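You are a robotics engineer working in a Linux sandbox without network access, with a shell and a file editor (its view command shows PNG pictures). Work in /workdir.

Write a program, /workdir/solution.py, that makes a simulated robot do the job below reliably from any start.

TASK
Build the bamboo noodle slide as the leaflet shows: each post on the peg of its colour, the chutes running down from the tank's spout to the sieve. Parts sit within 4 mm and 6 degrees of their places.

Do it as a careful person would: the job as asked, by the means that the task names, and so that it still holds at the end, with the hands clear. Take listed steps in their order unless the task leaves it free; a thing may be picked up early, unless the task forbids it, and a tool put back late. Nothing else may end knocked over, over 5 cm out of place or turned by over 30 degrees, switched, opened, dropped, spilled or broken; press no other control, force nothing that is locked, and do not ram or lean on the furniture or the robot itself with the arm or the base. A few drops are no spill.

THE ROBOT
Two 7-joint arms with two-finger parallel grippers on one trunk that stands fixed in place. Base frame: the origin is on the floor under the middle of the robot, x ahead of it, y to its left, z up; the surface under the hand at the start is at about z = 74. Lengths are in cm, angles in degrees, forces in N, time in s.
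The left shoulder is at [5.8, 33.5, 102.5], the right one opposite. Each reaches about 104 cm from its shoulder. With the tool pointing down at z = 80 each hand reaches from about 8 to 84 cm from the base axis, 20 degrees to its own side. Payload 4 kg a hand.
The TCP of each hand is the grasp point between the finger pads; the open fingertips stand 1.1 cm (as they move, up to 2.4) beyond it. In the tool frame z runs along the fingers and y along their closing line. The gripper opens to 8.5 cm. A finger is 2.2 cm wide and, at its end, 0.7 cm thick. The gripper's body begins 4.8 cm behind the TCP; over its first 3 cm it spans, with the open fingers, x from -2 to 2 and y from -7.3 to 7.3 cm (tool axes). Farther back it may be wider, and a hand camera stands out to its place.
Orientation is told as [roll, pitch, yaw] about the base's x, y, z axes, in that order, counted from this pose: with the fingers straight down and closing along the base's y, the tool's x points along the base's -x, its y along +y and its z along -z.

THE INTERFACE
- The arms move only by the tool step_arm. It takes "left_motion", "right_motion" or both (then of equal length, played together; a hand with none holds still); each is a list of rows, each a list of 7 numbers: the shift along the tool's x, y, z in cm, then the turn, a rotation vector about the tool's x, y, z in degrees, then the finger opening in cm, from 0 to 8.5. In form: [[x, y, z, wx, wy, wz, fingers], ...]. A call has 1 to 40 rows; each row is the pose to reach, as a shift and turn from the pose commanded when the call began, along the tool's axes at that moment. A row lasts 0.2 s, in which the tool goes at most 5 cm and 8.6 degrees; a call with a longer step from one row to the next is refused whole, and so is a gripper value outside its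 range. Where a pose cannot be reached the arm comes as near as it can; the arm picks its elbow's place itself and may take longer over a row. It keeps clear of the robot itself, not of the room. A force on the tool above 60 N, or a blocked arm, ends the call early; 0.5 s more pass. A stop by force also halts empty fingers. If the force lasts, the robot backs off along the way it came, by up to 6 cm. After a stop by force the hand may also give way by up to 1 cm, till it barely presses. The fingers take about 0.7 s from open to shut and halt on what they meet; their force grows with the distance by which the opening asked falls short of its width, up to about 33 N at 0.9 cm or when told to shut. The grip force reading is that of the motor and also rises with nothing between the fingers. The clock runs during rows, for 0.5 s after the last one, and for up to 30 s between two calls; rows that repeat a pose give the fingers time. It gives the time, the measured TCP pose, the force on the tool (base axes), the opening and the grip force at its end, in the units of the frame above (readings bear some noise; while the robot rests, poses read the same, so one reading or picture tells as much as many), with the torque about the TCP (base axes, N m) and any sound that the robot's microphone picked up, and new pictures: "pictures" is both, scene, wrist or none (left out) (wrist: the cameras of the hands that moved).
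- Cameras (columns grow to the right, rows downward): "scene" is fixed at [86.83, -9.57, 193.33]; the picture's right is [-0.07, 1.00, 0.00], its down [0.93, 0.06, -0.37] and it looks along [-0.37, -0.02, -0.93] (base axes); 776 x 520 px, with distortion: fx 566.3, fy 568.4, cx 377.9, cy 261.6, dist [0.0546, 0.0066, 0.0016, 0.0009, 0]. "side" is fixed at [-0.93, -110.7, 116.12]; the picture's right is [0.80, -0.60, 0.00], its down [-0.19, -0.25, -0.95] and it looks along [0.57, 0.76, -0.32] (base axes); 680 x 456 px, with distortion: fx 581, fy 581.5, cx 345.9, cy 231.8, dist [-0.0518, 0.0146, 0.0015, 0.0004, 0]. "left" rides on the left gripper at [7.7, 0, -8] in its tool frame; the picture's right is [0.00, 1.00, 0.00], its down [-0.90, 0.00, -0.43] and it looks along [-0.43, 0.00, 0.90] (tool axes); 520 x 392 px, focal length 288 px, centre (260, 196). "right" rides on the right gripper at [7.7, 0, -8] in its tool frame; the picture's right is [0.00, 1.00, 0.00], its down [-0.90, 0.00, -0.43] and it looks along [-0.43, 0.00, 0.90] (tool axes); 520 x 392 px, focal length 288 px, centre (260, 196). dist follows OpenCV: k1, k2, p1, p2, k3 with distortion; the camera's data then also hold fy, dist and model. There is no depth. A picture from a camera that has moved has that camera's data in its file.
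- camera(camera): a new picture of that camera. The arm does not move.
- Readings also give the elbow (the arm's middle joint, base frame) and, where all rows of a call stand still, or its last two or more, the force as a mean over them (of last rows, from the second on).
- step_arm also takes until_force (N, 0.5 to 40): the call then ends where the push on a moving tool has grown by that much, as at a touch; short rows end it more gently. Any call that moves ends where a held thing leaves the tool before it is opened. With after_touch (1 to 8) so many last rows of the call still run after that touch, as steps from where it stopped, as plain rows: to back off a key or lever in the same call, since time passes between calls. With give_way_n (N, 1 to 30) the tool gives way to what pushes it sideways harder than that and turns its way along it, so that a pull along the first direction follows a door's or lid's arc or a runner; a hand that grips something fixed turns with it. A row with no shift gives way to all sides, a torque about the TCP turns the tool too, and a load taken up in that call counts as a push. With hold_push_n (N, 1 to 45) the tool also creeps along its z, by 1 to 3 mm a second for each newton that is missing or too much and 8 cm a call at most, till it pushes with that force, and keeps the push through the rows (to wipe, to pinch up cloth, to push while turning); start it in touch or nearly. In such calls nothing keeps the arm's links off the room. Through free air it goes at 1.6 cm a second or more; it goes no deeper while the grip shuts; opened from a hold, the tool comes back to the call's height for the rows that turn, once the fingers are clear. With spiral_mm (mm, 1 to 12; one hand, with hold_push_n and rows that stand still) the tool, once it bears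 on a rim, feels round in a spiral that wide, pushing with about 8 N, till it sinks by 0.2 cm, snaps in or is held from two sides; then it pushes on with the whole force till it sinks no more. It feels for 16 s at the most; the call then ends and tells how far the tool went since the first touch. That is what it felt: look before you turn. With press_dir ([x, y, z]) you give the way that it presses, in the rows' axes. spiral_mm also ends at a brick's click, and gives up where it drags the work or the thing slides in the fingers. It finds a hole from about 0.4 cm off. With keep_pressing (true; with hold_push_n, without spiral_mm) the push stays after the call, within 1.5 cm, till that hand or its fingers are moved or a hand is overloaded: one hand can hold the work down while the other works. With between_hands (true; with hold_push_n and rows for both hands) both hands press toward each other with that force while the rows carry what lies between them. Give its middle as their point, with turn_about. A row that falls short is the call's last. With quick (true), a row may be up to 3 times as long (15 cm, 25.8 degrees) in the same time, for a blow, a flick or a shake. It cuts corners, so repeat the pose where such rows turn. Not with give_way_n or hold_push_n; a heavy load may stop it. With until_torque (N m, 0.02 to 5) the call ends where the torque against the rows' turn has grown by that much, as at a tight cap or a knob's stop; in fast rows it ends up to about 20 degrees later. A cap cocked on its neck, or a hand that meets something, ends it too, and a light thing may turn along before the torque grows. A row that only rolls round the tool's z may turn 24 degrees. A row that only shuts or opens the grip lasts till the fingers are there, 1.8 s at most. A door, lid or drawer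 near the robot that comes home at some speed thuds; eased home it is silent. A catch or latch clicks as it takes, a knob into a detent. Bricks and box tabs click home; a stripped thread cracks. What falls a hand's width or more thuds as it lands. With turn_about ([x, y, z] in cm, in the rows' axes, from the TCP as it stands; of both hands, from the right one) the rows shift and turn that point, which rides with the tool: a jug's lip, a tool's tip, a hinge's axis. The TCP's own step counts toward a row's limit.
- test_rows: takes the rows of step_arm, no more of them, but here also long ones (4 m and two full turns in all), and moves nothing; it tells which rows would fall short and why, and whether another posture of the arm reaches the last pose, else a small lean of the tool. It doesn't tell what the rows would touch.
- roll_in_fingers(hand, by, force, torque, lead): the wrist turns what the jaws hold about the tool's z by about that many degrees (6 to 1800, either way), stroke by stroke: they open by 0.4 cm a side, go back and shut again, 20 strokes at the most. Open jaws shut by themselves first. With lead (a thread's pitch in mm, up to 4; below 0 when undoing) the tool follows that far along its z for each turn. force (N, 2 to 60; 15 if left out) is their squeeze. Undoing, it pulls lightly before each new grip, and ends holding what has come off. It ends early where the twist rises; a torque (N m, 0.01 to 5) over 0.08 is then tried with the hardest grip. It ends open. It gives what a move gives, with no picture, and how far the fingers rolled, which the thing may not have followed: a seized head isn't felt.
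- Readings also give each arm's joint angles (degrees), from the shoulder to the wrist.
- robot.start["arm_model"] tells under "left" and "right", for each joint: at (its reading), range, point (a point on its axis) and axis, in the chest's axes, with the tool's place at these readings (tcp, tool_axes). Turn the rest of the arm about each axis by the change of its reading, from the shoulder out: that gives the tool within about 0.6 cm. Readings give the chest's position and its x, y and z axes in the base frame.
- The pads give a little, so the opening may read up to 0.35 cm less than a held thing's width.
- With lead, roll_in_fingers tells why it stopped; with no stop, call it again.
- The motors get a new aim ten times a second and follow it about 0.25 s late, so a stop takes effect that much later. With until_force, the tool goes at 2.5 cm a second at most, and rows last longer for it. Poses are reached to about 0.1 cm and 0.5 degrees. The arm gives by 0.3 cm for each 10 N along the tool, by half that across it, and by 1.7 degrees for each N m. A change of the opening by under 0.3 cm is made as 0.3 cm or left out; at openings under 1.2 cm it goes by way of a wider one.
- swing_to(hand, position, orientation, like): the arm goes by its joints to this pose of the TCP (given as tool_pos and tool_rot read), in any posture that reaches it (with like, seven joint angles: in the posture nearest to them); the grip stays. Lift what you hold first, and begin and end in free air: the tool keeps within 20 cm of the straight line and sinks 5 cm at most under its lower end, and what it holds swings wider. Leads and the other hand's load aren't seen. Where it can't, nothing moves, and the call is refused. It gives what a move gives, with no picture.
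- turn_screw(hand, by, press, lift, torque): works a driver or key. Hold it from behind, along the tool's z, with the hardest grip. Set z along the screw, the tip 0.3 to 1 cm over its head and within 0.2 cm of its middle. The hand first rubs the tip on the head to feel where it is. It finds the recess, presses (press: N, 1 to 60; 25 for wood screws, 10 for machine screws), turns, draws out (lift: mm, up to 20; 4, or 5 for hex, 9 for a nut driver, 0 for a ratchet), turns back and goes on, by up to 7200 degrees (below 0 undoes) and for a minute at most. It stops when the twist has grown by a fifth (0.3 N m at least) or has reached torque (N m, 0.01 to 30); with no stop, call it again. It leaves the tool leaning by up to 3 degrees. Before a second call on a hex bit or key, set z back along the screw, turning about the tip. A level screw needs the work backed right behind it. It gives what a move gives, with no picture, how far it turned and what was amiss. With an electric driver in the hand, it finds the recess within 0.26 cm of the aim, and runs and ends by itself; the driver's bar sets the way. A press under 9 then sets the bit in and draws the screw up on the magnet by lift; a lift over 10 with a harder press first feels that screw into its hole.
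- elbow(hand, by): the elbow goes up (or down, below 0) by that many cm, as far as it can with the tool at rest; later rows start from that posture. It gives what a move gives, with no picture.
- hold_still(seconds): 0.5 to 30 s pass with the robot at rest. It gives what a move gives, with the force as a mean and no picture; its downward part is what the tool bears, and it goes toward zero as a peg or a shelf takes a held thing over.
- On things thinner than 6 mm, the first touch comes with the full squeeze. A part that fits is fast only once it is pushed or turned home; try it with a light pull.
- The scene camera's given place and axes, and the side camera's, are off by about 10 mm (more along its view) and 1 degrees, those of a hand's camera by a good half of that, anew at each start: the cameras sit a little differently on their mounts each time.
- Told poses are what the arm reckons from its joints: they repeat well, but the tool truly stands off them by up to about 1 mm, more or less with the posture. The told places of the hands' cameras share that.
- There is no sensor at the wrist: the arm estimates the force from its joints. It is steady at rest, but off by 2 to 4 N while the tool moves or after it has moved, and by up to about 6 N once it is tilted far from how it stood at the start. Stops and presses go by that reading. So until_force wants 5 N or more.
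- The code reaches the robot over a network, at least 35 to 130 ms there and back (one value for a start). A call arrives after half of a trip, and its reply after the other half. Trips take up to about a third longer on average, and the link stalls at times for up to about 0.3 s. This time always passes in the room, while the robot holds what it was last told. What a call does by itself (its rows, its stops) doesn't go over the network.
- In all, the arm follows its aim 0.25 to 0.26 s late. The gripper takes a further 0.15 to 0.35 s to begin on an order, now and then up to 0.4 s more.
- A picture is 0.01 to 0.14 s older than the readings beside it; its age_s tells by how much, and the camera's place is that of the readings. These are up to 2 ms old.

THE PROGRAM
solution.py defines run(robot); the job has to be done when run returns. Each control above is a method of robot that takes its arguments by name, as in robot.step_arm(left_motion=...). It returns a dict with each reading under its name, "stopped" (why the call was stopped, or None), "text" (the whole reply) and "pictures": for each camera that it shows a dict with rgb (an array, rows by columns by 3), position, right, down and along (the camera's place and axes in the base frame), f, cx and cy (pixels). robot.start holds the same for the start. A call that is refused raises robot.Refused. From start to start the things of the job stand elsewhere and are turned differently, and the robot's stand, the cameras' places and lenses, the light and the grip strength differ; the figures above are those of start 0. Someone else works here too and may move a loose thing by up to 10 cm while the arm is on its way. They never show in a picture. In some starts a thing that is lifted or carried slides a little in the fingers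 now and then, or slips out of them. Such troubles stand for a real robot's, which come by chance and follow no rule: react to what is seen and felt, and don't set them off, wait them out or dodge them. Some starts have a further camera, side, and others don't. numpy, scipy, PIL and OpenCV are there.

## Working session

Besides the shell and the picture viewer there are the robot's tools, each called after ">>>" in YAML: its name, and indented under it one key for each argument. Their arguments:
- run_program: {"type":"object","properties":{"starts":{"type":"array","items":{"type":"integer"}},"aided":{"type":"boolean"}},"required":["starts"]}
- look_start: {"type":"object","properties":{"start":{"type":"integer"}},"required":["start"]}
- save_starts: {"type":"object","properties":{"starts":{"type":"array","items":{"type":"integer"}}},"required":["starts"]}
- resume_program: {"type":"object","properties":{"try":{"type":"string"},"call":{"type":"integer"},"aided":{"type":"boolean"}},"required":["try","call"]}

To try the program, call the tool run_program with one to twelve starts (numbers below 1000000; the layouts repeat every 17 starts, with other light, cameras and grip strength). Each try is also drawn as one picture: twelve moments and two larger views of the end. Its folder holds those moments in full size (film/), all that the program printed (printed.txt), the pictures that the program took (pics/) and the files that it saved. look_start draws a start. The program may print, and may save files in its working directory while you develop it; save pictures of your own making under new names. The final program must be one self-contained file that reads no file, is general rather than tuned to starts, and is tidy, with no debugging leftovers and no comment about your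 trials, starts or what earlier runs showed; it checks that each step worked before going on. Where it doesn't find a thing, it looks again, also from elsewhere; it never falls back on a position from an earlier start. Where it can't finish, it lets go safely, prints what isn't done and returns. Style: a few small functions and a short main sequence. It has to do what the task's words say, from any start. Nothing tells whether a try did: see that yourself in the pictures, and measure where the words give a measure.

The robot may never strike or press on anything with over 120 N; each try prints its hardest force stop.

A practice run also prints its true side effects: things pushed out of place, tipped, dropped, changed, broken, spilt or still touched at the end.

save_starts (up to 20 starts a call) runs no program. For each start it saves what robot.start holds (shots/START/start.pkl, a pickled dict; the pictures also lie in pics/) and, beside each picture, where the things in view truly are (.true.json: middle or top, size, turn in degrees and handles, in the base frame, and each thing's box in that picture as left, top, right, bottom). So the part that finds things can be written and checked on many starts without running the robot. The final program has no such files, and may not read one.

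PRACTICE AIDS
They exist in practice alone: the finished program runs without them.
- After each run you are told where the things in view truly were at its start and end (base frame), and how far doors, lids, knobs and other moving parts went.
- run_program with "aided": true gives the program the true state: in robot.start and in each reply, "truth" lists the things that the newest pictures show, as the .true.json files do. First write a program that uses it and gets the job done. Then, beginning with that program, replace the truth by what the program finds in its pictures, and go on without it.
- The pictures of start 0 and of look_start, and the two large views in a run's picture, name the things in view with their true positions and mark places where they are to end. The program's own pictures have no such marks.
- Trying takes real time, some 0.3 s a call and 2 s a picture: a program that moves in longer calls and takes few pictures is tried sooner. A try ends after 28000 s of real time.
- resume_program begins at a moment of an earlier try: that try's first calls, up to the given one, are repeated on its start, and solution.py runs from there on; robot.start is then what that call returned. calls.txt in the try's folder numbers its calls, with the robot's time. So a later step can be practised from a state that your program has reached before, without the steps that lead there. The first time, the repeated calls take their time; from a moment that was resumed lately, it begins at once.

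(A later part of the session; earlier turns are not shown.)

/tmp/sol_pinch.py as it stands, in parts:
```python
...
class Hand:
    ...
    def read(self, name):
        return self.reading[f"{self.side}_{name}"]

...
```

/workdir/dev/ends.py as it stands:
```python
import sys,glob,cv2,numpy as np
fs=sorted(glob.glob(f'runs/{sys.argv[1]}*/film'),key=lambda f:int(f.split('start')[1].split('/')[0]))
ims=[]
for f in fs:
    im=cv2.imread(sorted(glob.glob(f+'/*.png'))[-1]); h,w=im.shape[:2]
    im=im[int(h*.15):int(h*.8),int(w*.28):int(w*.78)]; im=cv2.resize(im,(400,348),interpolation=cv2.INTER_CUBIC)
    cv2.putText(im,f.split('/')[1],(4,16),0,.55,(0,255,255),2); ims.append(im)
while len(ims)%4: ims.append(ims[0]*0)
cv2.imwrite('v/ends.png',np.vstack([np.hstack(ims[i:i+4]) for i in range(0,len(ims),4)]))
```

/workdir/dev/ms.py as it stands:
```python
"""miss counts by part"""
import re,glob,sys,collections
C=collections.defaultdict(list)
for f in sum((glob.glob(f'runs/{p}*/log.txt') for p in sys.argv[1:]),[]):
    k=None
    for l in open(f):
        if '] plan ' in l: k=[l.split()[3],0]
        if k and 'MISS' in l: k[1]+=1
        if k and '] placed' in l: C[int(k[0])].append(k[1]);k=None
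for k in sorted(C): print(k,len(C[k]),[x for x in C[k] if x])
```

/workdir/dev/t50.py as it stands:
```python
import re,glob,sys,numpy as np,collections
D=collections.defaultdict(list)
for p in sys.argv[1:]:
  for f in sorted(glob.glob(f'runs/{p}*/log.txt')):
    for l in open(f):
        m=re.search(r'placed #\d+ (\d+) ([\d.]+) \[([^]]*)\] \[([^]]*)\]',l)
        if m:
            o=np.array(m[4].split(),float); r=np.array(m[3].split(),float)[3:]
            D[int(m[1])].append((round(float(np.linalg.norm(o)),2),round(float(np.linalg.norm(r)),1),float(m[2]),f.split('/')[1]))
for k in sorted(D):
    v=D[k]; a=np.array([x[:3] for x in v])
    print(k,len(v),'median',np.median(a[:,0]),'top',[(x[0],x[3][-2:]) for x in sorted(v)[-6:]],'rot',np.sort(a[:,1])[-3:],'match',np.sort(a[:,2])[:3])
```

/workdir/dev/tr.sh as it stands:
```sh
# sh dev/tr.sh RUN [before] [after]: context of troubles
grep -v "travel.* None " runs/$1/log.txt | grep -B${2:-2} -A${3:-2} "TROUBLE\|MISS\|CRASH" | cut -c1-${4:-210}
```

```bash
cd /workdir; cp -r src /tmp/src_049; python dev/ends.py 049; python dev/ms.py 049; python dev/t50.py 049 | tail -30; for s in 85 86 87 89; do echo == $s; sh dev/tr.sh 049_start$s 8 4 200; done
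```

```text
0 16 []
1 12 []
2 12 []
3 12 []
4 12 [2]
5 12 [1]
6 12 []
7 12 []
8 12 [5]
9 12 []
10 12 []
11 12 []
12 12 []
13 12 []
14 12 []
15 12 []
16 12 []
17 12 []
0 20 median 0.135 top [(0.38, '85'), (0.4, '86'), (0.41, '85'), (0.41, '86'), (0.52, '87'), (0.61, '87')] rot [0.9 1.4 1.8] match [0.45 0.46 0.46]
1 24 median 0.06 top [(0.09, '83'), (0.09, '87'), (0.11, '84'), (0.11, '89'), (0.14, '91'), (0.16, '91')] rot [0. 0. 0.] match [0.47 0.49 0.5 ]
2 24 median 0.065 top [(0.08, '81'), (0.08, '88'), (0.09, '85'), (0.1, '87'), (0.14, '86'), (0.14, '81')] rot [0. 0. 0.] match [0.4  0.44 0.46]
3 24 median 0.065 top [(0.11, '86'), (0.12, '82'), (0.13, '90'), (0.16, '83'), (0.16, '83'), (0.24, '87')] rot [0.  0.  0.2] match [0.57 0.59 0.6 ]
4 12 median 0.06 top [(0.06, '92'), (0.09, '84'), (0.11, '85'), (0.12, '82'), (0.29, '83'), (0.34, '81')] rot [0.  0.3 0.6] match [0.37 0.38 0.39]
5 12 median 0.06 top [(0.06, '87'), (0.08, '82'), (0.08, '83'), (0.08, '88'), (0.09, '86'), (0.12, '92')] rot [0. 0. 0.] match [0.4  0.41 0.41]
6 12 median 0.09 top [(0.09, '81'), (0.11, '91'), (0.12, '87'), (0.23, '89'), (0.23, '90'), (0.27, '86')] rot [1.  2.3 2.4] match [0.3  0.35 0.38]
7 12 median 0.07500000000000001 top [(0.08, '88'), (0.1, '82'), (0.22, '87'), (0.26, '89'), (0.27, '81'), (0.36, '90')] rot [1.  2.1 2.2] match [0.31 0.37 0.37]
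8 24 median 0.08 top [(0.11, '92'), (0.11, '91'), (0.11, '81'), (0.12, '87'), (0.12, '81'), (0.14, '86')] rot [0.3 0.4 0.6] match [0.41 0.42 0.45]
9 24 median 0.06 top [(0.09, '85'), (0.1, '82'), (0.12, '87'), (0.13, '86'), (0.14, '81'), (0.18, '87')] rot [0.2 0.2 0.2] match [0.54 0.57 0.59]
10 12 median 0.05 top [(0.05, '82'), (0.06, '86'), (0.07, '89'), (0.07, '85'), (0.09, '87'), (0.09, '91')] rot [0. 0. 0.] match [0.32 0.34 0.36]
11 12 median 0.065 top [(0.08, '91'), (0.11, '84'), (0.11, '86'), (0.37, '81'), (0.4, '88'), (0.55, '89')] rot [1.7 2.  2.9] match [0.33 0.33 0.34]
12 12 median 0.07 top [(0.07, '87'), (0.08, '86'), (0.1, '85'), (0.1, '89'), (0.11, '90'), (0.66, '88')] rot [0.  0.  2.7] match [0.31 0.32 0.33]
13 12 median 0.07 top [(0.07, '88'), (0.07, '87'), (0.1, '92'), (0.12, '89'), (0.12, '85'), (0.68, '83')] rot [0.  0.  2.8] match [0.28 0.34 0.34]
14 24 median 0.04 top [(0.04, '83'), (0.06, '81'), (0.06, '90'), (0.08, '86'), (0.14, '81'), (0.26, '87')] rot [0.2 0.2 0.7] match [0.57 0.58 0.59]
15 12 median 0.035 top [(0.04, '91'), (0.05, '81'), (0.05, '89'), (0.05, '86'), (0.06, '88'), (0.07, '83')] rot [0.3 0.4 0.5] match [0.53 0.54 0.54]
16 24 median 0.09 top [(0.13, '88'), (0.14, '92'), (0.14, '90'), (0.14, '84'), (0.15, '83'), (0.16, '81')] rot [0. 0. 0.] match [0.53 0.54 0.56]
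17 24 median 0.15500000000000003 top [(0.22, '89'), (0.23, '88'), (0.24, '81'), (0.25, '85'), (0.27, '84'), (0.28, '89')] rot [3.5 3.8 4. ] match [0.37 0.4  0.42]
== 85
[38 92s] plan 0 right 0.2 tub [ 36.39 -43.71  76.85] yaw 180.0 tilt 0.0 [ 37.58 -48.19  78.95   4.54   1.21 194.96] [ 45.78 -10.13  79.75   0.1    4.7  268.81] False
[40 128s] measure #1 0.53 [-0.    0.05  0.   -0.    0.   -0.01] tub [ 36.38 -43.66  76.85] yaw 179.9 tilt 0.0 
[42 132s] grasp None 0.56 0.93 40.5 [-0.08 -0.07 -0.06  0.14  0.24 -0.04]
[45 139s] load #2 0.53 [-0.    0.09  0.05  0.81 -0.38 -0.  ] 0.56 tub [ 41.08 -10.11  80.36] yaw 179.0 tilt 1.1 
[45 139s] site #3 0.51 [-0.02 -0.04  0.   -0.   -0.    0.01] base [ 48.51 -19.46  75.71] yaw -91.2 tilt 0.0 
[47 144s] touch True -0.02 [-0.4  0.5  3. ] [ 0.02 -0.01 -0.02  0.06  0.2   0.25]
[50 147s] placed #4 0 0.46 [-0.07  0.4   0.    0.    0.   -0.01] [-0.07  0.4   0.  ] tub [41.06 -9.68 77.65] yaw -91.2 tilt 0.0 
[56 162s] placed #5 0 0.46 [-0.04  0.38  0.    0.    0.   -0.01] [-0.04  0.38  0.  ] tub [41.09 -9.69 77.65] yaw -91.2 tilt 0.0 
[56 162s] TROUBLE 0 the tub does not sit in its place
[56 162s] plan 0 right 0.2 tub [41.09 -9.69 77.65] yaw -91.2 tilt 0.0 [ 42.38  -5.24  79.75  -4.51   1.31 163.81] [ 45.76 -10.17  79.75   0.1    4.7   88.82] False
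[58 172s] measure #6 0.52 [-0.01 -0.01 -0.   -0.   -0.    0.01] tub [41.08 -9.7  77.65] yaw -91.2 tilt 0.0 
[60 176s] grasp None 0.56 0.93 40.0 [ 0.05  0.03 -0.   -0.01  0.32  0.01]
[64 181s] load #7 0.48 [-0.06  0.13  0.11 -1.35 -0.22  0.16] 0.56 tub [ 41.   -10.27  80.36] yaw -91.4 tilt 1.4 
[64 181s] site #8 0.48 [ 0.01  0.01 -0.   -0.    0.   -0.13] base [ 48.5  -19.46  75.71] yaw -91.3 tilt 0.0 
[66 185s] touch True -0.05 [-1.  -0.7  1.6] [ 0.1   0.01 -0.05  0.08  0.09 -0.15]
[69 188s] placed #9 0 0.51 [-0.02 -0.36  0.08 -0.08  0.53  0.05] [-0.02 -0.36  0.08] tub [ 41.14 -10.42  77.73] yaw -91.3 tilt 0.5 
[75 200s] placed #10 0 0.48 [ 0.01 -0.38  0.   -0.    0.    0.01] [ 0.01 -0.38  0.  ] tub [ 41.15 -10.44  77.65] yaw -91.3 tilt 0.0 
[75 200s] TROUBLE 0 the tub does not sit in its place
[75 200s] plan 0 left 0.2 tub [ 41.15 -10.44  77.65] yaw -91.3 tilt 0.0 [36.7  -9.14 79.75 -1.32 -4.51 73.7 ] [ 37.79 -13.27  79.75   3.25  -3.4  133.69] False
[78 215s] measure #11 0.53 [ 0.22  0.07 -0.    0.   -0.    0.  ] tub [ 41.36 -10.37  77.65] yaw -91.3 tilt 0.0 
[80 219s] grasp None 0.64 0.93 40.9 [-0.2  -0.03 -0.08 -0.25 -0.14 -0.5 ]
[84 224s] load #12 0.53 [-0.06 -0.13 -0.02  0.11  0.   -0.19] 0.64 tub [ 41.32 -10.02  80.4 ] yaw -91.4 tilt 0.2 
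== 86
[39 94s] plan 0 right 0.0 tub [ 39.07 -48.19  76.85] yaw 179.6 tilt 0.0 [ 40.24 -52.68  78.95   4.55   1.19 194.61] [ 47.62 -15.65  79.75  -0.06   4.7  270.75] False
[41 130s] measure #1 0.53 [-0.01  0.05 -0.    0.   -0.   -0.01] tub [ 39.06 -48.14  76.85] yaw 179.6 tilt 0.0 
[43 135s] grasp None 0.56 0.93 22.6 [ 0.   -0.03 -0.   -0.    0.    0.21]
[46 141s] load #2 0.48 [0.01 0.08 0.04 1.02 0.   0.02] 0.56 tub [ 42.99 -15.75  80.37] yaw -179.1 tilt 1.2 
[46 141s] site #3 0.33 [-0.04 -0.06  0.   -0.   -0.    0.01] base [ 50.64 -24.9   75.71] yaw -89.2 tilt 0.0 
[48 146s] touch True -0.03 [-1.4 -1.2  0.3] [-0.   -0.03 -0.03  0.11  0.03  0.13]
[51 149s] placed #4 0 0.46 [-0.06  0.41  0.    0.    0.   -0.01] [-0.06  0.41  0.  ] tub [ 42.89 -15.36  77.65] yaw -89.3 tilt 0.0 
[58 167s] placed #5 0 0.49 [-0.04  0.4   0.    0.    0.   -0.  ] [-0.04  0.4   0.  ] tub [ 42.9  -15.37  77.65] yaw -89.2 tilt 0.0 
[58 167s] TROUBLE 0 the tub does not sit in its place
[58 167s] plan 0 right 0.1 tub [ 42.9  -15.37  77.65] yaw -89.2 tilt 0.0 [ 46.14 -12.05  79.75  -3.37   3.28 135.75] [ 47.58 -15.71  79.75  -0.06   4.7   90.76] False
[60 176s] measure #6 0.5 [-0.01 -0.03 -0.   -0.   -0.    0.01] tub [ 42.9  -15.4   77.65] yaw -89.2 tilt 0.0 
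[62 180s] grasp None 0.59 0.93 23.2 [ 0.01  0.09 -0.06 -0.07  0.21  0.15]
[66 186s] load #7 0.44 [ 0.06 -0.06 -0.04 -0.58  0.27 -0.17] 0.59 tub [ 43.03 -15.87  80.46] yaw -89.0 tilt 0.6 
--
[121 305s] placed #26 4 0.39 [-0.01 -0.05 -0.   -0.   -0.    0.  ] [-0.01 -0.05 -0.  ] red post [ 41.68 -34.02  78.1 ] yaw -89.0 tilt 0.0 
[121 305s] STEP 5
[121 305s] plan 5 left 3.2 red post [51.04 -1.97 77.3 ] yaw -179.2 tilt 0.0 [51.04 -1.97 79.02 -0.   -0.   90.78] [ 41.51 -22.97  79.82  -0.    -0.    90.97] False
[124 320s] measure #27 0.48 [-0.08  0.13  0.   -0.   -0.   -0.  ] red post [50.95 -1.84 77.3 ] yaw -179.2 tilt 0.0 
[126 324s] grasp None 2.41 2.38 23.3 [ 0.09 -0.16 -0.06 -0.2  -0.3  -0.22]
[129 330s] load #28 0.57 [ 0.01 -0.02 -0.06 -0.22  0.73  0.  ] 2.41 red post [ 41.46 -22.97  82.35] yaw -179.2 tilt 0.8 
[129 330s] site #29 0.36 [ 0.1   0.07  0.    0.   -0.   -0.23] base [ 50.71 -24.7   75.71] yaw -89.3 tilt 0.0 
[131 334s] touch True 1.61 [ 0.7  1.2 -0.1] [-0.04 -0.01  1.61  0.07  0.03  0.14]
[131 334s] MISS (0, 0)
[134 337s] load #30 0.54 [ 0.03 -0.   -0.03 -0.07 -0.1   0.  ] 2.41 red post [ 41.5  -22.93  82.25] yaw -179.1 tilt 0.2 
[134 337s] site #31 0.33 [-0.01  0.    0.    0.   -0.   -0.03] base [ 50.7  -24.7   75.71] yaw -89.3 tilt 0.0 
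[136 342s] touch True 0.1 [1.7 1.6 0. ] [-0.05  0.01  0.1  -0.24  0.19  0.07]
[139 345s] placed #32 5 0.44 [-0.09  0.03  0.   -0.    0.    0.  ] [-0.09  0.03  0.  ] red post [ 41.51 -22.86  78.1 ] yaw -89.3 tilt 0.0 
--
[160 396s] load #38 0.29 [-0.01  0.02 -0.04  0.28  0.62 -0.  ] 2.41 yellow post [ 45.97 -35.31  84.11] yaw 135.2 tilt 0.6 
[160 396s] site #39 0.49 [ 0.04  0.02 -0.   -0.   -0.    0.22] base [ 50.63 -24.74  75.71] yaw -89.2 tilt 0.0 
[162 401s] touch True 0.03 [-1.2 -0.6  1.3] [-0.01 -0.03  0.03 -0.01 -0.02  0.41]
[165 404s] placed #40 7 0.42 [-0.02 -0.02 -0.    0.   -0.    0.  ] [-0.02 -0.02 -0.  ] yellow post [ 46.2  -35.33  80.  ] yaw -89.2 tilt 0.0 
[165 404s] STEP 8
[165 404s] plan 8 right 2.8 chute [ 47.3  -54.16  77.27] yaw 90.0 tilt 0.0 [ 47.3  -52.56  79.65   0.     0.   270.01] [ 41.52 -26.86  84.45   0.    -0.   271.26] False
[168 411s] measure #41 0.72 [-0.08  0.07  0.    0.   -0.   -0.03] chute [ 47.21 -54.09  77.27] yaw 90.0 tilt 0.0 
[170 416s] grasp None 4.16 4.16 23.9 [ 0.12 -0.11  0.03  0.2   0.2   0.1 ]
[171 417s] TROUBLE 8 the chute did not lift
[177 429s] search 0.48 chute [ 47.67 -52.96  77.23] yaw 89.0 tilt 0.2 
[177 429s] plan 8 right 3.7 chute [ 60.9  -54.19  77.27] yaw -90.0 tilt 0.0 [ 60.9  -55.98  79.62  15.    -0.01  89.98] [ 41.51 -26.67  84.42 -15.    -0.33 271.26] False
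[179 437s] measure #42 0.67 [-0.06 -0.08  0.   -0.    0.    0.06] chute [ 60.85 -54.27  77.27] yaw -90.0 tilt 0.0 
[181 442s] grasp None 4.16 4.16 24.0 [ 0.07  0.11  0.01 -0.2   0.1   0.01]
[184 451s] load #43 0.58 [-0.01  0.04  0.02 -0.1  -0.08 -0.06] 4.16 chute [ 49.58 -28.44  85.38] yaw 91.2 tilt 0.1 
[184 451s] site #44 0.35 [ 0.02 -0.09 -0.   -0.    0.   -0.02] base [ 50.65 -24.83  75.71] yaw -89.2 tilt 0.0 
[184 451s] support #45 0.3 [-0.04 -0.    0.   -0.   -0.   -0.  ] red post [ 41.65 -34.09  78.1 ] yaw -89.2 tilt 0.0 
[184 451s] support #46 0.42 [ 0.05 -0.01 -0.    0.    0.   -0.  ] red post [ 41.49 -23.02  78.1 ] yaw -89.2 tilt 0.0 
[186 458s] touch True 1.07 [ 0.1 -1.1 -0.2] [-0.01 -0.04  1.07 -0.18 -0.09  0.03]
[186 458s] MISS (0, 0)
[189 463s] load #47 0.55 [-0.14  0.01 -0.03 -0.22  0.18  0.04] 4.16 chute [ 49.6  -28.66  85.42] yaw 90.8 tilt 0.2 
[189 463s] site #48 0.35 [-0.   -0.    0.   -0.   -0.    0.03] base [ 50.64 -24.83  75.71] yaw -89.2 tilt 0.0 
[189 463s] support #49 0.29 [-0.   -0.04  0.   -0.    0.   -0.  ] red post [ 41.65 -34.13  78.1 ] yaw -89.2 tilt 0.0 
[189 463s] support #50 0.42 [-0.   -0.01 -0.    0.    0.    0.  ] red post [ 41.49 -23.03  78.1 ] yaw -89.2 tilt 0.0 
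[191 470s] touch True 1.04 [-1.5 -1.7  0.1] [0.04 0.   1.04 0.09 0.08 0.02]
[191 470s] MISS (0, 0)
[194 475s] load #51 0.63 [ 0.04  0.   -0.09 -1.64  0.06  0.48] 4.16 chute [ 49.56 -28.58  85.51] yaw 90.7 tilt 1.8 
[194 475s] site #52 0.38 [ 0.02  0.04  0.    0.   -0.   -0.04] base [ 50.66 -24.8   75.71] yaw -89.2 tilt 0.0 
[194 475s] support #53 0.3 [ 0.01 -0.   -0.   -0.    0.    0.  ] red post [ 41.67 -34.09  78.1 ] yaw -89.2 tilt 0.0 
[194 475s] support #54 0.44 [-0.   -0.01 -0.    0.    0.    0.  ] red post [ 41.5 -23.   78.1] yaw -89.2 tilt 0.0 
[196 482s] touch True 1.08 [-1.4  0.3  1. ] [ 0.01  0.06  1.08 -0.06  0.11  0.28]
[196 482s] MISS (0.19, 90)
[199 486s] load #55 0.56 [ 0.08 -0.03 -0.02 -2.71  0.67  0.47] 4.12 chute [ 33.64 -28.42  85.42] yaw 90.8 tilt 2.9 
[199 486s] site #56 0.31 [ 0.09 -0.04  0.   -0.    0.   -0.09] base [ 50.76 -24.85  75.71] yaw -89.3 tilt 0.0 
[199 486s] support #57 0.36 [ 0.03 -0.   -0.   -0.   -0.   -0.  ] red post [ 41.78 -34.14  78.1 ] yaw -89.3 tilt 0.0 
[199 486s] support #58 0.37 [ 0.01  0.   -0.   -0.    0.    0.  ] red post [ 41.61 -23.03  78.1 ] yaw -89.3 tilt 0.0 
[201 491s] touch True 1.1 [-0.8 -0.4  1.5] [ 0.03  0.02  1.1  -0.12 -0.04  0.26]
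[201 491s] MISS (0.19, 270)
[204 495s] load #59 0.53 [-0.02 -0.02 -0.01 -1.59  0.18  0.25] 4.12 chute [ 33.73 -28.66  85.52] yaw 91.3 tilt 1.5 
[204 495s] site #60 0.3 [ 0.   0.   0.  -0.   0.  -0.1] base [ 50.77 -24.86  75.71] yaw -89.4 tilt 0.0 
[204 495s] support #61 0.38 [ 0. -0. -0.  0. -0. -0.] red post [ 41.78 -34.13  78.1 ] yaw -89.4 tilt 0.0 
[204 495s] support #62 0.36 [ 0. -0. -0.  0.  0.  0.] red post [ 41.63 -23.03  78.1 ] yaw -89.4 tilt 0.0 
[206 500s] touch True 1.11 [-0.6  0.2 -0.7] [-0.04  0.09  1.11  0.13 -0.2   0.05]
[206 500s] MISS (0.19, 30)
[209 504s] load #63 0.57 [ 0.   -0.02 -0.02 -0.84 -0.    0.24] 4.12 chute [ 33.72 -28.65  85.49] yaw 90.8 tilt 0.7 
[209 504s] site #64 0.33 [ 0.02 -0.03  0.   -0.   -0.    0.01] base [ 50.79 -24.89  75.71] yaw -89.4 tilt 0.0 
[209 504s] support #65 0.4 [ 0.01 -0.01 -0.   -0.   -0.   -0.  ] red post [ 41.81 -34.17  78.1 ] yaw -89.4 tilt 0.0 
[209 504s] support #66 0.38 [ 0.  0. -0.  0.  0.  0.] red post [ 41.65 -23.05  78.1 ] yaw -89.4 tilt 0.0 
== 87
[40 97s] plan 0 left 0.0 tub [ 31.43 -36.15  76.85] yaw -179.7 tilt 0.0 [ 31.4  -31.52  78.95  -4.7   -0.03 180.32] [38.91  0.74 79.75 -0.    4.7  90.05] False
[43 141s] measure #1 0.56 [ 0.27  0.17 -0.   -0.   -0.   -0.01] tub [ 31.69 -35.98  76.85] yaw -179.7 tilt 0.0 
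[45 146s] grasp None 0.63 0.93 24.9 [-0.34 -0.17 -0.05 -0.    0.3  -0.28]
[48 153s] load #2 0.37 [ 0.13  0.15  0.17 -0.47 -1.76 -0.41] 0.63 tub [34.33  0.56 80.13] yaw -179.4 tilt 1.8 
[48 153s] site #3 0.35 [ 0.15  0.07 -0.   -0.    0.   -0.03] base [42.   -8.42 75.7 ] yaw -90.0 tilt 0.0 
[50 157s] touch True 0.09 [-0.2  0.8  1.8] [ 0.03 -0.01  0.09 -0.17  0.18  0.07]
[53 160s] placed #4 0 0.54 [ 0.33  0.4   0.33  1.43 -1.1   0.15] [0.33 0.4  0.33] tub [34.71  1.15 77.98] yaw -89.8 tilt 1.8 
[59 176s] placed #5 0 0.48 [ 0.26  0.36  0.28  1.34 -0.49  0.  ] [0.26 0.36 0.28] tub [34.66  1.12 77.93] yaw -90.0 tilt 1.4 
[59 176s] TROUBLE 0 the tub does not sit in its place
[59 176s] plan 0 right 0.5 tub [34.66  1.12 77.93] yaw -90.0 tilt 1.4 [ 37.92   4.34  80.13  -1.98   2.83 315.05] [ 39.06   0.8   79.75  -0.     4.7  270.02] False
[62 191s] measure #6 0.52 [-0.09 -0.3  -0.28 -1.34  0.49 -0.07] tub [34.59  0.86 77.65] yaw -90.0 tilt 0.0 
[64 196s] grasp None 0.88 0.93 25.8 [ 0.02  0.17  0.31  1.27 -0.13  0.03]
[68 201s] load #7 0.36 [-0.06  0.   -0.26  1.18 -0.04 -0.21] 0.88 tub [34.39  0.66 80.7 ] yaw -89.8 tilt 1.0 
== 89
[72 205s] load #10 0.36 [ 0.08 -0.12 -0.01  0.09 -1.03 -0.11] 5.44 cup [ 43.26 -13.24  80.58] yaw 78.1 tilt 1.2 
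[72 205s] site #11 0.34 [ 0.02 -0.04 -0.   -0.   -0.   -0.08] base [43.6 -9.3 75.7] yaw -87.4 tilt 0.0 
[74 210s] touch True 0.02 [ 1.  -2.  -0.6] [ 0.02 -0.03  0.02  0.13 -0.18  0.03]
[77 212s] placed #12 2 0.53 [ 0.04 -0.04 -0.    0.    0.    0.  ] [ 0.04 -0.04 -0.  ] cup [ 43.45 -13.33  77.87] yaw -87.4 tilt 0.0 
[77 212s] STEP 3
[77 212s] plan 3 right 4.6 sieve [ 34.62 -55.81  76.23] yaw 179.6 tilt 13.2 [ 34.55 -60.78  78.68  13.19  -1.03 179.76] [ 34.69  -4.62  82.46  -0.     0.   167.59] False
[79 218s] measure #13 0.77 [-0.06 -0.03 -0.02 -0.32  0.18  0.08] sieve [ 34.57 -55.83  76.22] yaw 179.7 tilt 12.9 
[81 223s] grasp None 1.07 1.05 22.1 [ 0.03 -0.02 -0.09  0.4   0.13 -0.05]
[82 224s] TROUBLE 3 the sieve did not lift
[88 240s] search 0.65 sieve [ 34.52 -56.28  76.15] yaw 179.8 tilt 11.6 
[88 240s] plan 3 right 5.7 sieve [ 34.52 -56.28  76.16] yaw 179.8 tilt 11.6 [ 37.49 -59.96  79.04  11.6   -0.96  44.89] [ 39.69   0.85  82.46  -0.     0.   107.59] False
[90 248s] measure #14 0.78 [ 0.03  0.01 -0.    0.    0.17  0.08] sieve [ 34.55 -56.27  76.16] yaw 179.9 tilt 11.6 
[92 252s] grasp None 1.05 1.05 21.8 [-0.11  0.07 -0.06 -0.25  0.26 -0.1 ]
--
[263 641s] load #79 0.64 [ 0.11  0.04  0.04  0.1  -0.76 -0.07] 1.81 lid [ 52.46   5.32 102.19] yaw 107.8 tilt 0.8 
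[263 641s] site #80 0.41 [-0.    0.07 -0.    0.    0.   -0.06] base [43.65 -9.32 75.7 ] yaw -87.4 tilt 0.0 
[263 641s] support #81 0.52 [ 0.01 -0.   -0.   -0.   -0.   -0.1 ] tank [51.3   2.45 94.6 ] yaw -87.3 tilt 0.0 
[265 646s] touch True -0.08 [-1.3 -0.4  1.4] [ 0.08  0.04 -0.08  0.07  0.08  0.25]
[268 649s] placed #82 16 0.63 [ 0.05 -0.05 -0.   -0.   -0.   -0.  ] [ 0.05 -0.05 -0.  ] lid [51.31  3.22 99.29] yaw -87.4 tilt 0.0 
[268 649s] STEP 17
[268 649s] plan 17 left 0.0 spout [64.12 33.86 74.88] yaw 154.8 tilt 97.5 [ 65.43  33.22  76.78   3.18   6.75 154.02] [51.58 -3.53 96.09 -0.    0.   92.69] False
[271 659s] measure #83 0.64 [-0.11  0.11 -0.31 -3.3  -6.69 -1.19] spout [64.01 33.97 74.57] yaw -117.2 tilt 90.0 
[271 659s] TROUBLE 17 things have moved
[271 659s] plan 17 left 2.1 spout [64.01 33.97 74.57] yaw -117.2 tilt 90.0 [ 65.08  33.42  76.64  -0.05   0.02 152.82] [51.58 -3.53 96.09 -0.    0.   92.69] False
[273 661s] measure #84 0.67 [ 0.02  0.01  0.   -0.    0.    0.12] spout [64.03 33.98 74.57] yaw -117.1 tilt 90.0 
[275 665s] grasp None 1.2 1.2 22.1 [-0.09  0.    0.11  0.04 -0.02  0.02]
[278 672s] load #85 0.54 [ 0.02 -0.03  0.    0.01 -0.52  0.2 ] 1.2 spout [58.72 -1.03 95.3 ] yaw 121.7 tilt 90.6 
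```

View /workdir/v/ends.png

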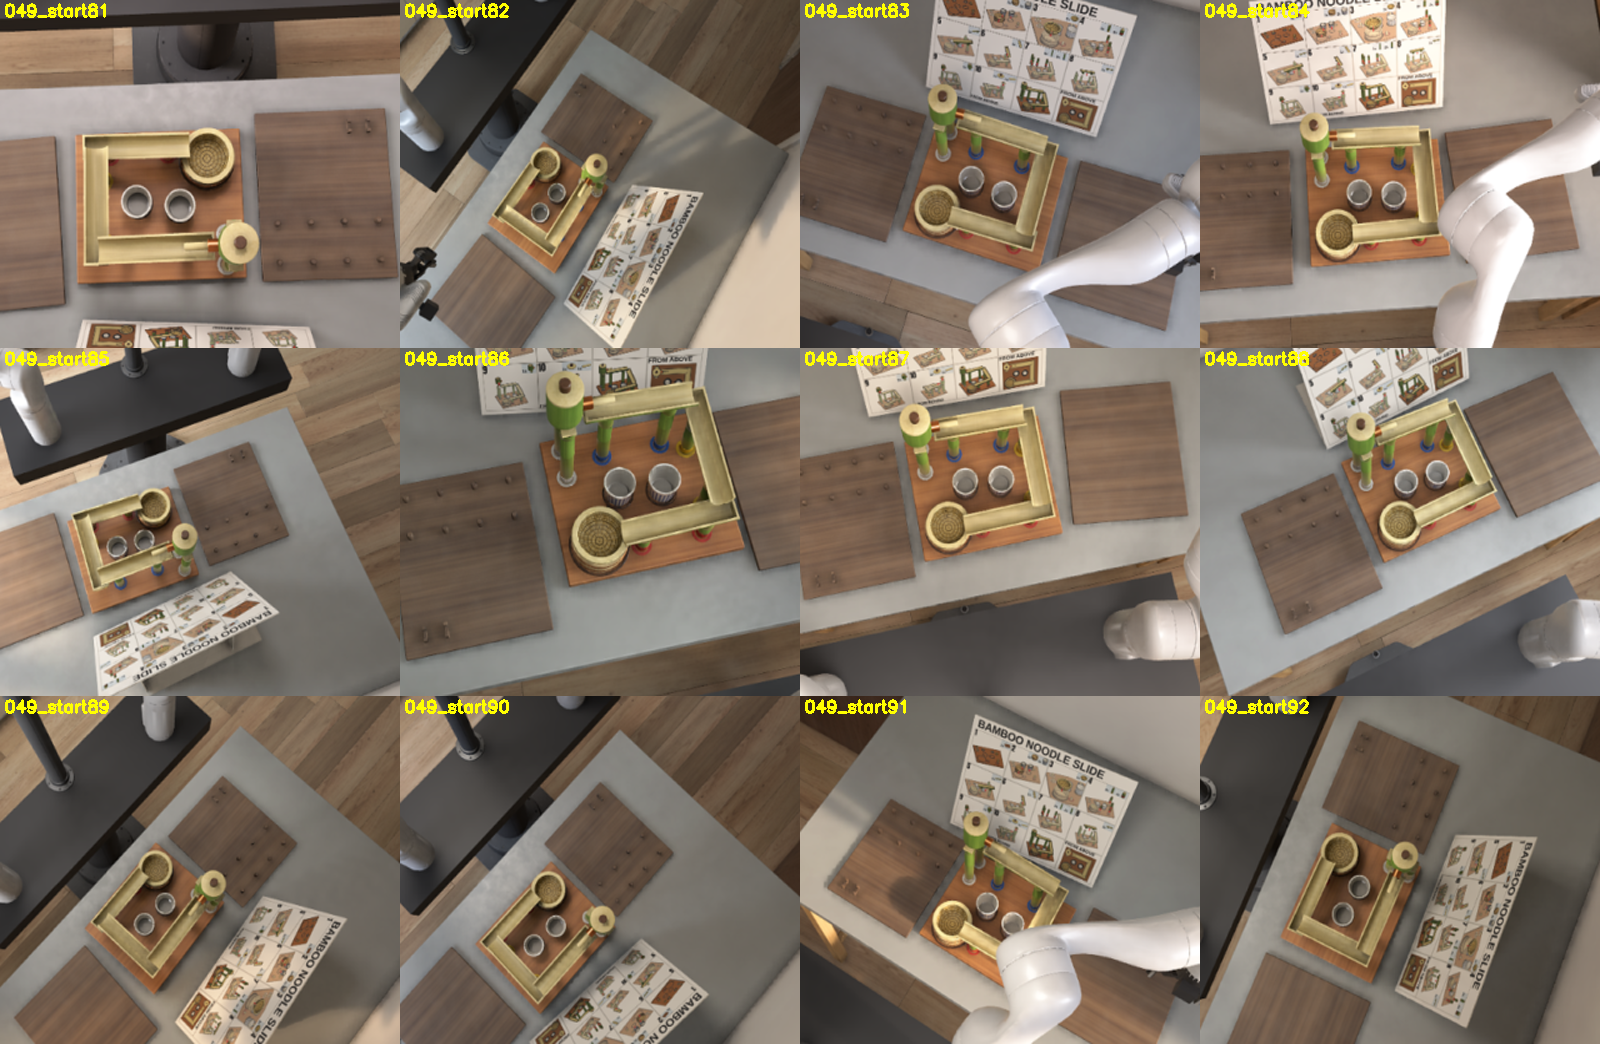

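```bash
cd /workdir && cat > dev/t62.py <<'EOF'
import sys,glob,re,numpy as np
np.set_printoptions(precision=2,suppress=True,linewidth=200)
def arrs(l): return [np.array(x.split(),float) for x in re.findall(r'\[([-0-9. e+]+)\]',l[l.index(']')+1:])]
for pre in sys.argv[1:]:
  for d in sorted(glob.glob(f'runs/{pre}_start*')):
    L=open(d+'/log.txt').read().split('\n'); cur=None
    for l in L:
        w=l.split()
        if len(w)<4: continue
        if w[2]=='plan': 
            cur=dict(hand=w[4],pick=arrs(l)[1],place=arrs(l)[2]) if w[3]=='0' else None
        elif cur is not None:
            if w[2]=='grasp': cur['w']=(w[4],w[6])
            if w[2]=='load': cur['load']=arrs(l)[0]
            if w[2]=='touch': cur['touch']=(w[4],arrs(l)[0])
            if w[2]=='placed':
                o=arrs(l)[0][:3]; a=np.radians(cur['place'][5]); R=np.array([[np.cos(a),np.sin(a)],[-np.sin(a),np.cos(a)]])
                print(d[5:],cur['hand'][0],cur.get('w'),'load',cur['load'],'touch',*cur['touch'],'off',R@o[:2],o[2], cur['place'][3:]); cur=None
EOF
python dev/t62.py 038 040 049
```

```text
038_start57 r ('0.78', '35.1') load [ 0.07 -0.09 -0.09 -0.81  0.65 -0.21] touch 0.09 [0.1 0.2 0.7] off [0.04 0.01] 0.09 [ 0.03  4.7  89.67]
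038_start58 l ('0.89', '30.4') load [ 0.06 -0.13 -0.1  -0.82  0.52 -0.16] touch 0.1 [-0.7 -0.7  2.1] off [-0.01  0.06] 0.12 [ 0.12  4.7  88.5 ]
038_start59 r ('0.61', '37.5') load [-0.04 -0.13 -0.1  -0.4   0.43  0.12] touch 0.11 [-0.4  1.   1.3] off [ 0.01 -0.  ] 0.09 [-0.13  4.7  91.57]
038_start60 r ('0.82', '26.2') load [ 0.02 -0.07 -0.11 -0.55  0.23 -0.04] touch 0.09 [ 0.4 -1.1  2.2] off [0.08 0.1 ] 0.0 [-0.01  4.7  90.07]
038_start61 r ('0.69', '44.6') load [ 0.04  0.21 -0.1   1.94 -0.22 -0.47] touch 0.06 [ 2.6  0.5 -0.4] off [-0.02 -0.05] 0.0 [ -7.77  13.65 227.27]
038_start62 r ('0.84', '28.9') load [-0.08  0.16 -0.06  0.57  0.38 -0.23] touch 0.07 [-0.9 -0.3  1. ] off [-0.03 -0.05] 0.0 [ -0.     4.7  270.05]
038_start63 r ('0.8', '38.6') load [ 0.12 -0.02  0.01 -0.42  0.73 -0.33] touch 0.01 [-0.9  0.3  0.3] off [ 0.1  -0.09] 0.0 [ -1.69   4.38 111.11]
038_start64 r ('0.88', '42.1') load [ 0.03  0.   -0.09 -0.27 -0.19 -0.1 ] touch 0.08 [-0.3  0.3  1.6] off [0.11 0.02] 0.08 [ -1.22   4.54 105.06]
038_start65 r ('0.82', '36.5') load [-0.05 -0.12 -0.03 -0.54 -0.06  0.15] touch 0.03 [0.4 0.4 0.1] off [ 0.03 -0.  ] 0.0 [-0.01  4.7  90.14]
038_start66 r ('0.89', '27.7') load [ 0.06 -0.12 -0.07 -0.97  0.49 -0.19] touch 0.05 [-0.9 -0.7  0.3] off [-0.02  0.01] 0.0 [ 0.06  4.7  89.32]
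038_start67 r ('0.88', '28.9') load [-0.03  0.2  -0.09  0.38 -0.27 -0.08] touch 0.09 [1.2 0.1 1.4] off [-0.01 -0.02] 0.0 [ -0.06   4.7  270.71]
038_start68 r ('0.56', '24.2') load [0.02 0.09 0.02 1.4  0.18 0.08] touch -0.04 [-0.4 -0.7  1. ] off [-0.43 -0.07] 0.14 [  0.09   4.7  268.9 ]
038_start68 l ('0.64', '25.3') load [ 0.02 -0.12 -0.07 -1.1   0.46 -0.07] touch -0.0 [-1.5  0.2  1.2] off [-0.03  0.07] 0.05 [ 0.09  4.7  88.9 ]
040_start69 r ('0.6', '40.2') load [-0.01  0.03 -0.06  0.59  0.23 -0.04] touch 0.05 [-1.1 -0.7  1.9] off [0.   0.02] 0.0 [ -0.06   4.7  270.7 ]
040_start70 l ('0.77', '31.7') load [-0.05  0.03 -0.04 -0.46  0.21  0.16] touch -0.0 [1.6 2.1 1.8] off [-0.   -0.02] 0.0 [-0.01  4.7  90.09]
040_start71 r ('0.64', '19.1') load [ 0.01  0.04 -0.04  0.44  0.26  0.03] touch 0.03 [-1.1  0.3  1. ] off [ 0.03 -0.08] 0.0 [  0.     4.7  269.94]
040_start72 l ('0.77', '34.6') load [-0.06 -0.1  -0.08 -0.39  0.56  0.19] touch 0.08 [ 0.2  0.1 -0.7] off [-0.04  0.  ] 0.0 [-0.23  4.69 92.78]
040_start73 r ('0.88', '37.9') load [ 0.09  0.2  -0.06  0.75  0.53  0.27] touch 0.09 [ 1.1 -0.6  1.2] off [ 0.03 -0.01] 0.0 [  0.03   4.7  269.62]
040_start74 r ('0.76', '35.4') load [ 0.01 -0.17 -0.09 -0.67  0.55 -0.02] touch 0.05 [-0.4  2.4 -1.4] off [ 0.12 -0.01] 0.0 [ 0.02  4.7  89.75]
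040_start75 l ('0.89', '42.8') load [-0.1  -0.07 -0.04 -0.41  0.27  0.3 ] touch 0.05 [0.9 0.4 0.1] off [-0.11  0.02] 0.0 [ 0.12  4.7  88.54]
040_start76 r ('0.6', '21.7') load [-0.03 -0.12  0.09 -0.9  -0.29  0.09] touch -0.07 [1.5 1.3 1.9] off [-0.04 -0.06] 0.0 [-0.13  4.7  91.53]
040_start77 r ('0.77', '36.5') load [ 0.03 -0.04 -0.12 -0.37  0.25 -0.1 ] touch 0.09 [0.3 2.1 2.5] off [ 0.06 -0.  ] 0.08 [-0.    4.7  90.01]
040_start78 r ('0.72', '41.5') load [ 0.09  0.21 -0.08  1.51 -0.11 -0.56] touch 0.05 [ 1.9 -1.3  1.8] off [ 0.03 -0.02] 0.0 [ -7.75  13.66 227.19]
040_start79 r ('0.88', '25.5') load [ 0.08  0.09 -0.09 -0.99 -0.14  0.23] touch 0.07 [-1.4 -0.3  0.4] off [-0.08  0.01] 0.0 [  0.     4.7  269.95]
040_start80 r ('0.79', '28.8') load [ 0.05  0.09 -0.06 -0.12  0.55 -0.13] touch 0.03 [ 0.1 -1.6  2.6] off [ 0.05 -0.08] 0.0 [ -1.69   4.39 111.07]
049_start81 r ('0.88', '28.8') load [-0.15 -0.04 -0.08 -0.72  0.53  0.43] touch 0.08 [-0.3 -1.4  1.6] off [0.09 0.06] 0.08 [ -1.19   4.55 104.66]
049_start82 r ('0.88', '20.5') load [ 0.02 -0.13 -0.09 -0.5   0.39 -0.05] touch 0.08 [ 0.1  0.3 -1.2] off [0.04 0.02] 0.0 [-0.02  4.7  90.21]
049_start83 r ('0.88', '31.4') load [ 0.03 -0.21 -0.03 -0.32  0.2  -0.08] touch 0.03 [1.3 2.8 0.3] off [-0.1  -0.02] 0.0 [ 0.05  4.7  89.38]
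049_start84 r ('0.87', '40.4') load [-0.    0.02 -0.08  0.5   0.05 -0.01] touch 0.08 [-0.7  0.7 -0.3] off [-0.01 -0.09] 0.0 [ -0.06   4.7  270.71]
049_start85 r ('0.56', '40.5') load [-0.    0.09  0.05  0.81 -0.38 -0.  ] touch -0.02 [-0.4  0.5  3. ] off [-0.4  -0.08] 0.0 [  0.1    4.7  268.81]
049_start85 r ('0.56', '40.0') load [-0.06  0.13  0.11 -1.35 -0.22  0.16] touch -0.05 [-1.  -0.7  1.6] off [-0.36  0.01] 0.08 [ 0.1   4.7  88.82]
049_start85 l ('0.64', '40.9') load [-0.06 -0.13 -0.02  0.11  0.   -0.19] touch 0.03 [1.7 1.8 1.8] off [-0.01 -0.1 ] 0.0 [  3.25  -3.4  133.69]
049_start86 r ('0.56', '22.6') load [0.01 0.08 0.04 1.02 0.   0.02] touch -0.03 [-1.4 -1.2  0.3] off [-0.41 -0.05] 0.0 [ -0.06   4.7  270.75]
049_start86 r ('0.59', '23.2') load [ 0.06 -0.06 -0.04 -0.58  0.27 -0.17] touch 0.02 [ 1.2 -0.1 -0.8] off [0.06 0.08] 0.1 [-0.06  4.7  90.76]
049_start87 l ('0.63', '24.9') load [ 0.13  0.15  0.17 -0.47 -1.76 -0.41] touch 0.09 [-0.2  0.8  1.8] off [ 0.4  -0.33] 0.33 [-0.    4.7  90.05]
049_start87 r ('0.88', '25.8') load [-0.06  0.   -0.26  1.18 -0.04 -0.21] touch -0.02 [-0.2  0.9  0.8] off [-0.07  0.05] 0.14 [ -0.     4.7  270.02]
049_start88 r ('0.54', '27.4') load [ 0.03  0.13  0.08  0.72 -0.46  0.11] touch -0.08 [ 1.1 -0.5  1.3] off [0.04 0.02] 0.0 [  0.     4.7  269.96]
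049_start89 l ('0.76', '21.7') load [-0.1  -0.01 -0.08 -0.04  0.85  0.3 ] touch 0.05 [ 0.5 -1.   2.4] off [-0.05  0.02] 0.0 [-0.21  4.7  92.58]
049_start90 r ('0.64', '42.7') load [ 0.04  0.24 -0.05  0.83  0.31  0.1 ] touch 0.03 [0.7 0.  1.9] off [-0.02 -0.07] 0.0 [  0.03   4.7  269.63]
049_start91 r ('0.76', '37.1') load [-0.01 -0.11 -0.09 -0.67  0.64  0.05] touch 0.07 [-0.2 -2.   0.6] off [0.03 0.01] 0.0 [ 0.02  4.7  89.74]
049_start92 l ('0.88', '27.2') load [-0.05  0.02 -0.03 -0.65  0.34  0.15] touch 0.05 [-0.8 -0.1  1.5] off [-0.07  0.02] 0.07 [ 0.14  4.7  88.33]
```

```bash
cd /workdir && cat src/d_arm.py; grep -n "def confirm" -A22 src/g_look.py; grep -n "def sits_at" -A12 src/*.py
```

```text
# ---------------------------------------------------------------- arms

SIDES = {"left": 1, "right": -1}
UPPER_ARM, FOREARM, WRIST_TO_TCP = 42.08, 31.44, 30.95
JOINT_LIMITS = np.array([175, 126, 175, 145, 175, 117, 175])
JOINT_SIGNS = {"left": np.array([-1, 1, 1, 1, 1, 1, 1]), "right": np.array([1, 1, -1, 1, -1, 1, -1])}
WIDE_OPEN = 8.5


class Trouble(Exception):
    """A step did not go as it should."""


def shoulder(side):
    return np.array([6, 33.5 * SIDES[side], 102.5])


def posture(side, poses):
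    """For tool poses: the joint angles with the elbow up, the reach to spare, and the elbow's and wrist's places."""
    wrist = poses[:, :3, 3] - WRIST_TO_TCP * poses[:, :3, 2] - shoulder(side)
    span, n = norm(wrist, axis=1, keepdims=True), unit(wrist)
    along = np.minimum((UPPER_ARM ** 2 - FOREARM ** 2 + span ** 2) / (2 * span), UPPER_ARM - 0.01)
    elbow = along * n + np.sqrt(UPPER_ARM ** 2 - along ** 2) * unit(UP - n * n[:, 2:])
    u, f, hinge = unit(elbow), unit(wrist - elbow), unit(np.cross(UP, n))
    N = np.stack([np.cross(hinge, f), hinge, f], 1) @ poses[:, :3, :3]
    joints = [np.arctan2(n[:, 1], n[:, 0]), np.arcsin((np.cross(UP, u) * hinge).sum(1).clip(-1, 1)), 0 * n[:, 0],
              np.arccos((u * f).sum(1).clip(-1, 1)), np.arctan2(N[:, 1, 2], N[:, 0, 2]),
              np.arccos(N[:, 2, 2].clip(-1, 1)), np.arctan2(-N[:, 2, 1], N[:, 2, 0])]
    return (np.degrees(joints).T * JOINT_SIGNS[side], UPPER_ARM + FOREARM - span[:, 0],
            elbow + shoulder(side), wrist + shoulder(side))


def slack(side, poses):
    """How far tool poses keep from the arm's limits, a straight wrist and the robot's body, roughly in degrees."""
    joints, spare, _, wrist = posture(side, np.reshape(poses, (-1, 4, 4)))
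    to_limits = ((JOINT_LIMITS - np.abs(joints)) * (1, 1, 1, 1, 0.4, 1, 0.5)).min(1)
    to_body = np.hypot(wrist[:, 0] - 6, np.maximum(wrist[:, 1] * SIDES[side], 0)) - 15
    least = np.min([to_limits, 6 * spare, 2 * (joints[:, 5] - 12), 4 * to_body], axis=0)
    return least.reshape(np.shape(poses)[:-2])


def course_of(side, T, roll=None):
    """A tool pose as place, lean and yaw; the yaw is counted on past a full turn as the last joint's roll is."""
    lean = unit(np.cross(-UP, T[:3, 2])) * angle(-UP, T[:3, 2])
    yaw = heading(-(turn(*-lean) @ T)[:3, 0])
    joints, _, _, wrist = posture(side, T[None])
    rough = heading(wrist[0] - shoulder(side)) + 180 - SIDES[side] * (joints[0, 6] if roll is None else roll)
    return np.r_[T[:3, 3], lean[:2], yaw + 360 * np.round((rough - yaw) / 360)]


def poses_of(courses):
    flat = np.reshape(courses, (-1, 6))
    turns = (Rotation.from_rotvec(flat[:, 3:] * (1, 1, 0), degrees=True)
             * Rotation.from_rotvec(flat[:, 3:] * (0, 0, 1), degrees=True))
    poses = np.tile(SAME, (len(flat), 1, 1))
    poses[:, :3, :3], poses[:, :3, 3] = turns.as_matrix(), flat[:, :3]
    return (poses @ FINGERS_DOWN).reshape(*np.shape(courses)[:-1], 4, 4)


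def paced(courses, pace):
    """The poses of rows that follow courses at so many cm a row at the most, easing in and out."""
    gaps = np.diff(courses, axis=0)
    rows = np.r_[0, np.cumsum(np.maximum(norm(gaps[:, :3], axis=1) / pace, norm(gaps[:, 3:], axis=1) / 8) + 1e-6)]
    count = int(np.ceil(rows[-1])) + 2 if rows[-1] > 0.5 else 1
    speed = np.minimum(np.minimum(np.arange(count), np.arange(count)[::-1]) + 1, 3)
    at = rows[-1] * np.cumsum(speed) / speed.sum()
    return poses_of(np.transpose([np.interp(at, rows, column) for column in np.transpose(courses)]))


class Hand:
    """One arm: its last reading, its camera's true mounting and what it holds (in the tool's frame)."""

    def __init__(self, robot, side):
        self.robot, self.side, self.reading, self.opening = robot, side, robot.start, WIDE_OPEN
        self.mount, self.grey, self.load, self.grip = SAME, np.ones(3), None, None

    def read(self, name):
        return self.reading[f"{self.side}_{name}"]

    @property
    def pose(self):
        turned = Rotation.from_euler("xyz", self.read("tool_rot"), degrees=True).as_matrix()
        return frame(turned, self.read("tool_pos")) @ FINGERS_DOWN

    @property
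    def course(self):
        return course_of(self.side, self.pose, self.read("joint angles")[6])

    @property
    def carried(self):
        return Thing(self.load.shape, self.pose @ self.load.T)

    @property
    def holds(self):
        return max(self.grip.width - 0.6, 0.1) < self.read("gripper_width") < self.grip.width + 0.45

    @property
    def twisted(self):
        """Whether the shoulder has rolled over into a posture that leaves little room to move."""
        return abs(self.read("joint angles")[2]) > 80

    def play(self, poses, openings=None, **options):
        """Runs through the poses; tells why the arm stopped early, if it did."""
        openings = np.full(len(poses), self.opening) if openings is None else openings
        for first in range(0, len(poses), 40):
            steps = inv(self.pose) @ poses[first:first + 40]
            rows = [[*step[:3, 3].tolist(), *turn_of(step).tolist(), float(opening)]
                    for step, opening in zip(steps, openings[first:])]
            self.reading = self.robot.step_arm(**{f"{self.side}_motion": rows}, **options)
            self.opening = rows[-1][-1]
            if self.reading["stopped"]:
                return self.reading["stopped"]
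        return None

    def go(self, T, pace=2.0, **options):
        """Goes straight to a pose nearby."""
        start, end = self.course, course_of(self.side, T)
        end[5] += 360 * np.round((start[5] - end[5]) / 360)
        return self.play(paced([start, end], pace), **options)

    def set_fingers(self, opening):
        self.play([self.pose], [opening])

    def raise_elbow(self):
        """Brings the elbow back up if it has swung aside."""
        if norm(posture(self.side, self.pose[None])[2][0] - self.read("elbow")) > 11:
            self.reading = self.robot.elbow(hand=self.side, by=30)

    def untwist(self):
        """Swings the arm into its usual posture; the tool needs free air around it."""
        usual = posture(self.side, self.pose[None])[0][0]
        self.reading = self.robot.swing_to(hand=self.side, position=list(self.read("tool_pos")),
                                           orientation=list(self.read("tool_rot")), like=usual.tolist())

    def look(self):
        return View(self, self.robot.camera(camera=self.side)["pictures"][self.side])
193:def confirm(bench, index, views, aside=0.4):
194-    """Measures a built part; it is built no longer if it sits wrong, also when looked at from other sides."""
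195-    thing, others = bench.built[index], bench.things(bench.built[index])
196-    for again in (False, True):
197-        if again:
198-            views = views + look_around(bench, thing.centre, 3, [views[0].hand], height=26)
199-        change, match = track([thing], views, others, FLAT * (0.12, 0.12, 1, 1, 1, 1), (0.5, 0.5, 0.5, 4, 4, 3))
200-        seen = as_coloured(thing.after(change), views, others)
201-        snap("placed", views[-1], [seen], others, index, round(match, 2), gap(thing.T, seen.T), gap(bench.goal(STEPS[index]), seen.T)[:3])  # DEV
202-        if match > THERE and sits_at(seen, bench.goal(STEPS[index]), aside):
203-            return bench.seat(index, seen)
204-    bench.remove(thing)
205-    (bench.loose if match > THERE else bench.lost).append(seen)
206-    raise Trouble(f"the {thing.shape.name} does not sit in its place")
207-
208-
209-def spouts_in_chutes(bench, views):
210-    """Guesses of the spout on the floor of a chute; a chute's own edges resemble it, so they have to match well."""
211-    others = bench.things()
212-    poses = [chute.T @ BED @ shift(x) @ turn(y=90) for chute in bench.placed(CHUTE) for x in np.arange(-6.5, 9, 0.75)]
213-    fits = [refit(Thing(SPOUT, T), views, others, (0.15, 0.15, 0.4, 1.5, 1.5, 0.1), T) for T in poses]
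214-    return [Guess(match, spout) for spout, match in fits if match > 0.42 and edge_count([spout], views, others) > 60]
215-
src/g_look.py:12:def sits_at(thing, goal, aside=0.4):
src/g_look.py-13-    """Whether a thing is within the task's tolerance of a pose, and no farther aside of it than so much."""
src/g_look.py-14-    off, shape, away = inv(goal) @ thing.T, thing.shape, thing.centre - moved(goal, thing.shape.centre)
src/g_look.py-15-    turned = min(angle((off @ spin)[:3, 2], UP) for spin in shape.spins) if shape.is_round else norm(turn_of(off))
src/g_look.py-16-    return norm(away) < 0.4 and norm(away[:2]) < aside and turned < 6
src/g_look.py-17-
src/g_look.py-18-
src/g_look.py-19-class Bench:
src/g_look.py-20-    """The hands, and what is known to stand where; lost things keep the pose in which they were last seen."""
src/g_look.py-21-
src/g_look.py-22-    def __init__(self, robot):
src/g_look.py-23-        self.hands = [Hand(robot, side) for side in SURVEY]
src/g_look.py-24-        self.base, self.area, self.surveyed = None, WORK_AREA, False
```

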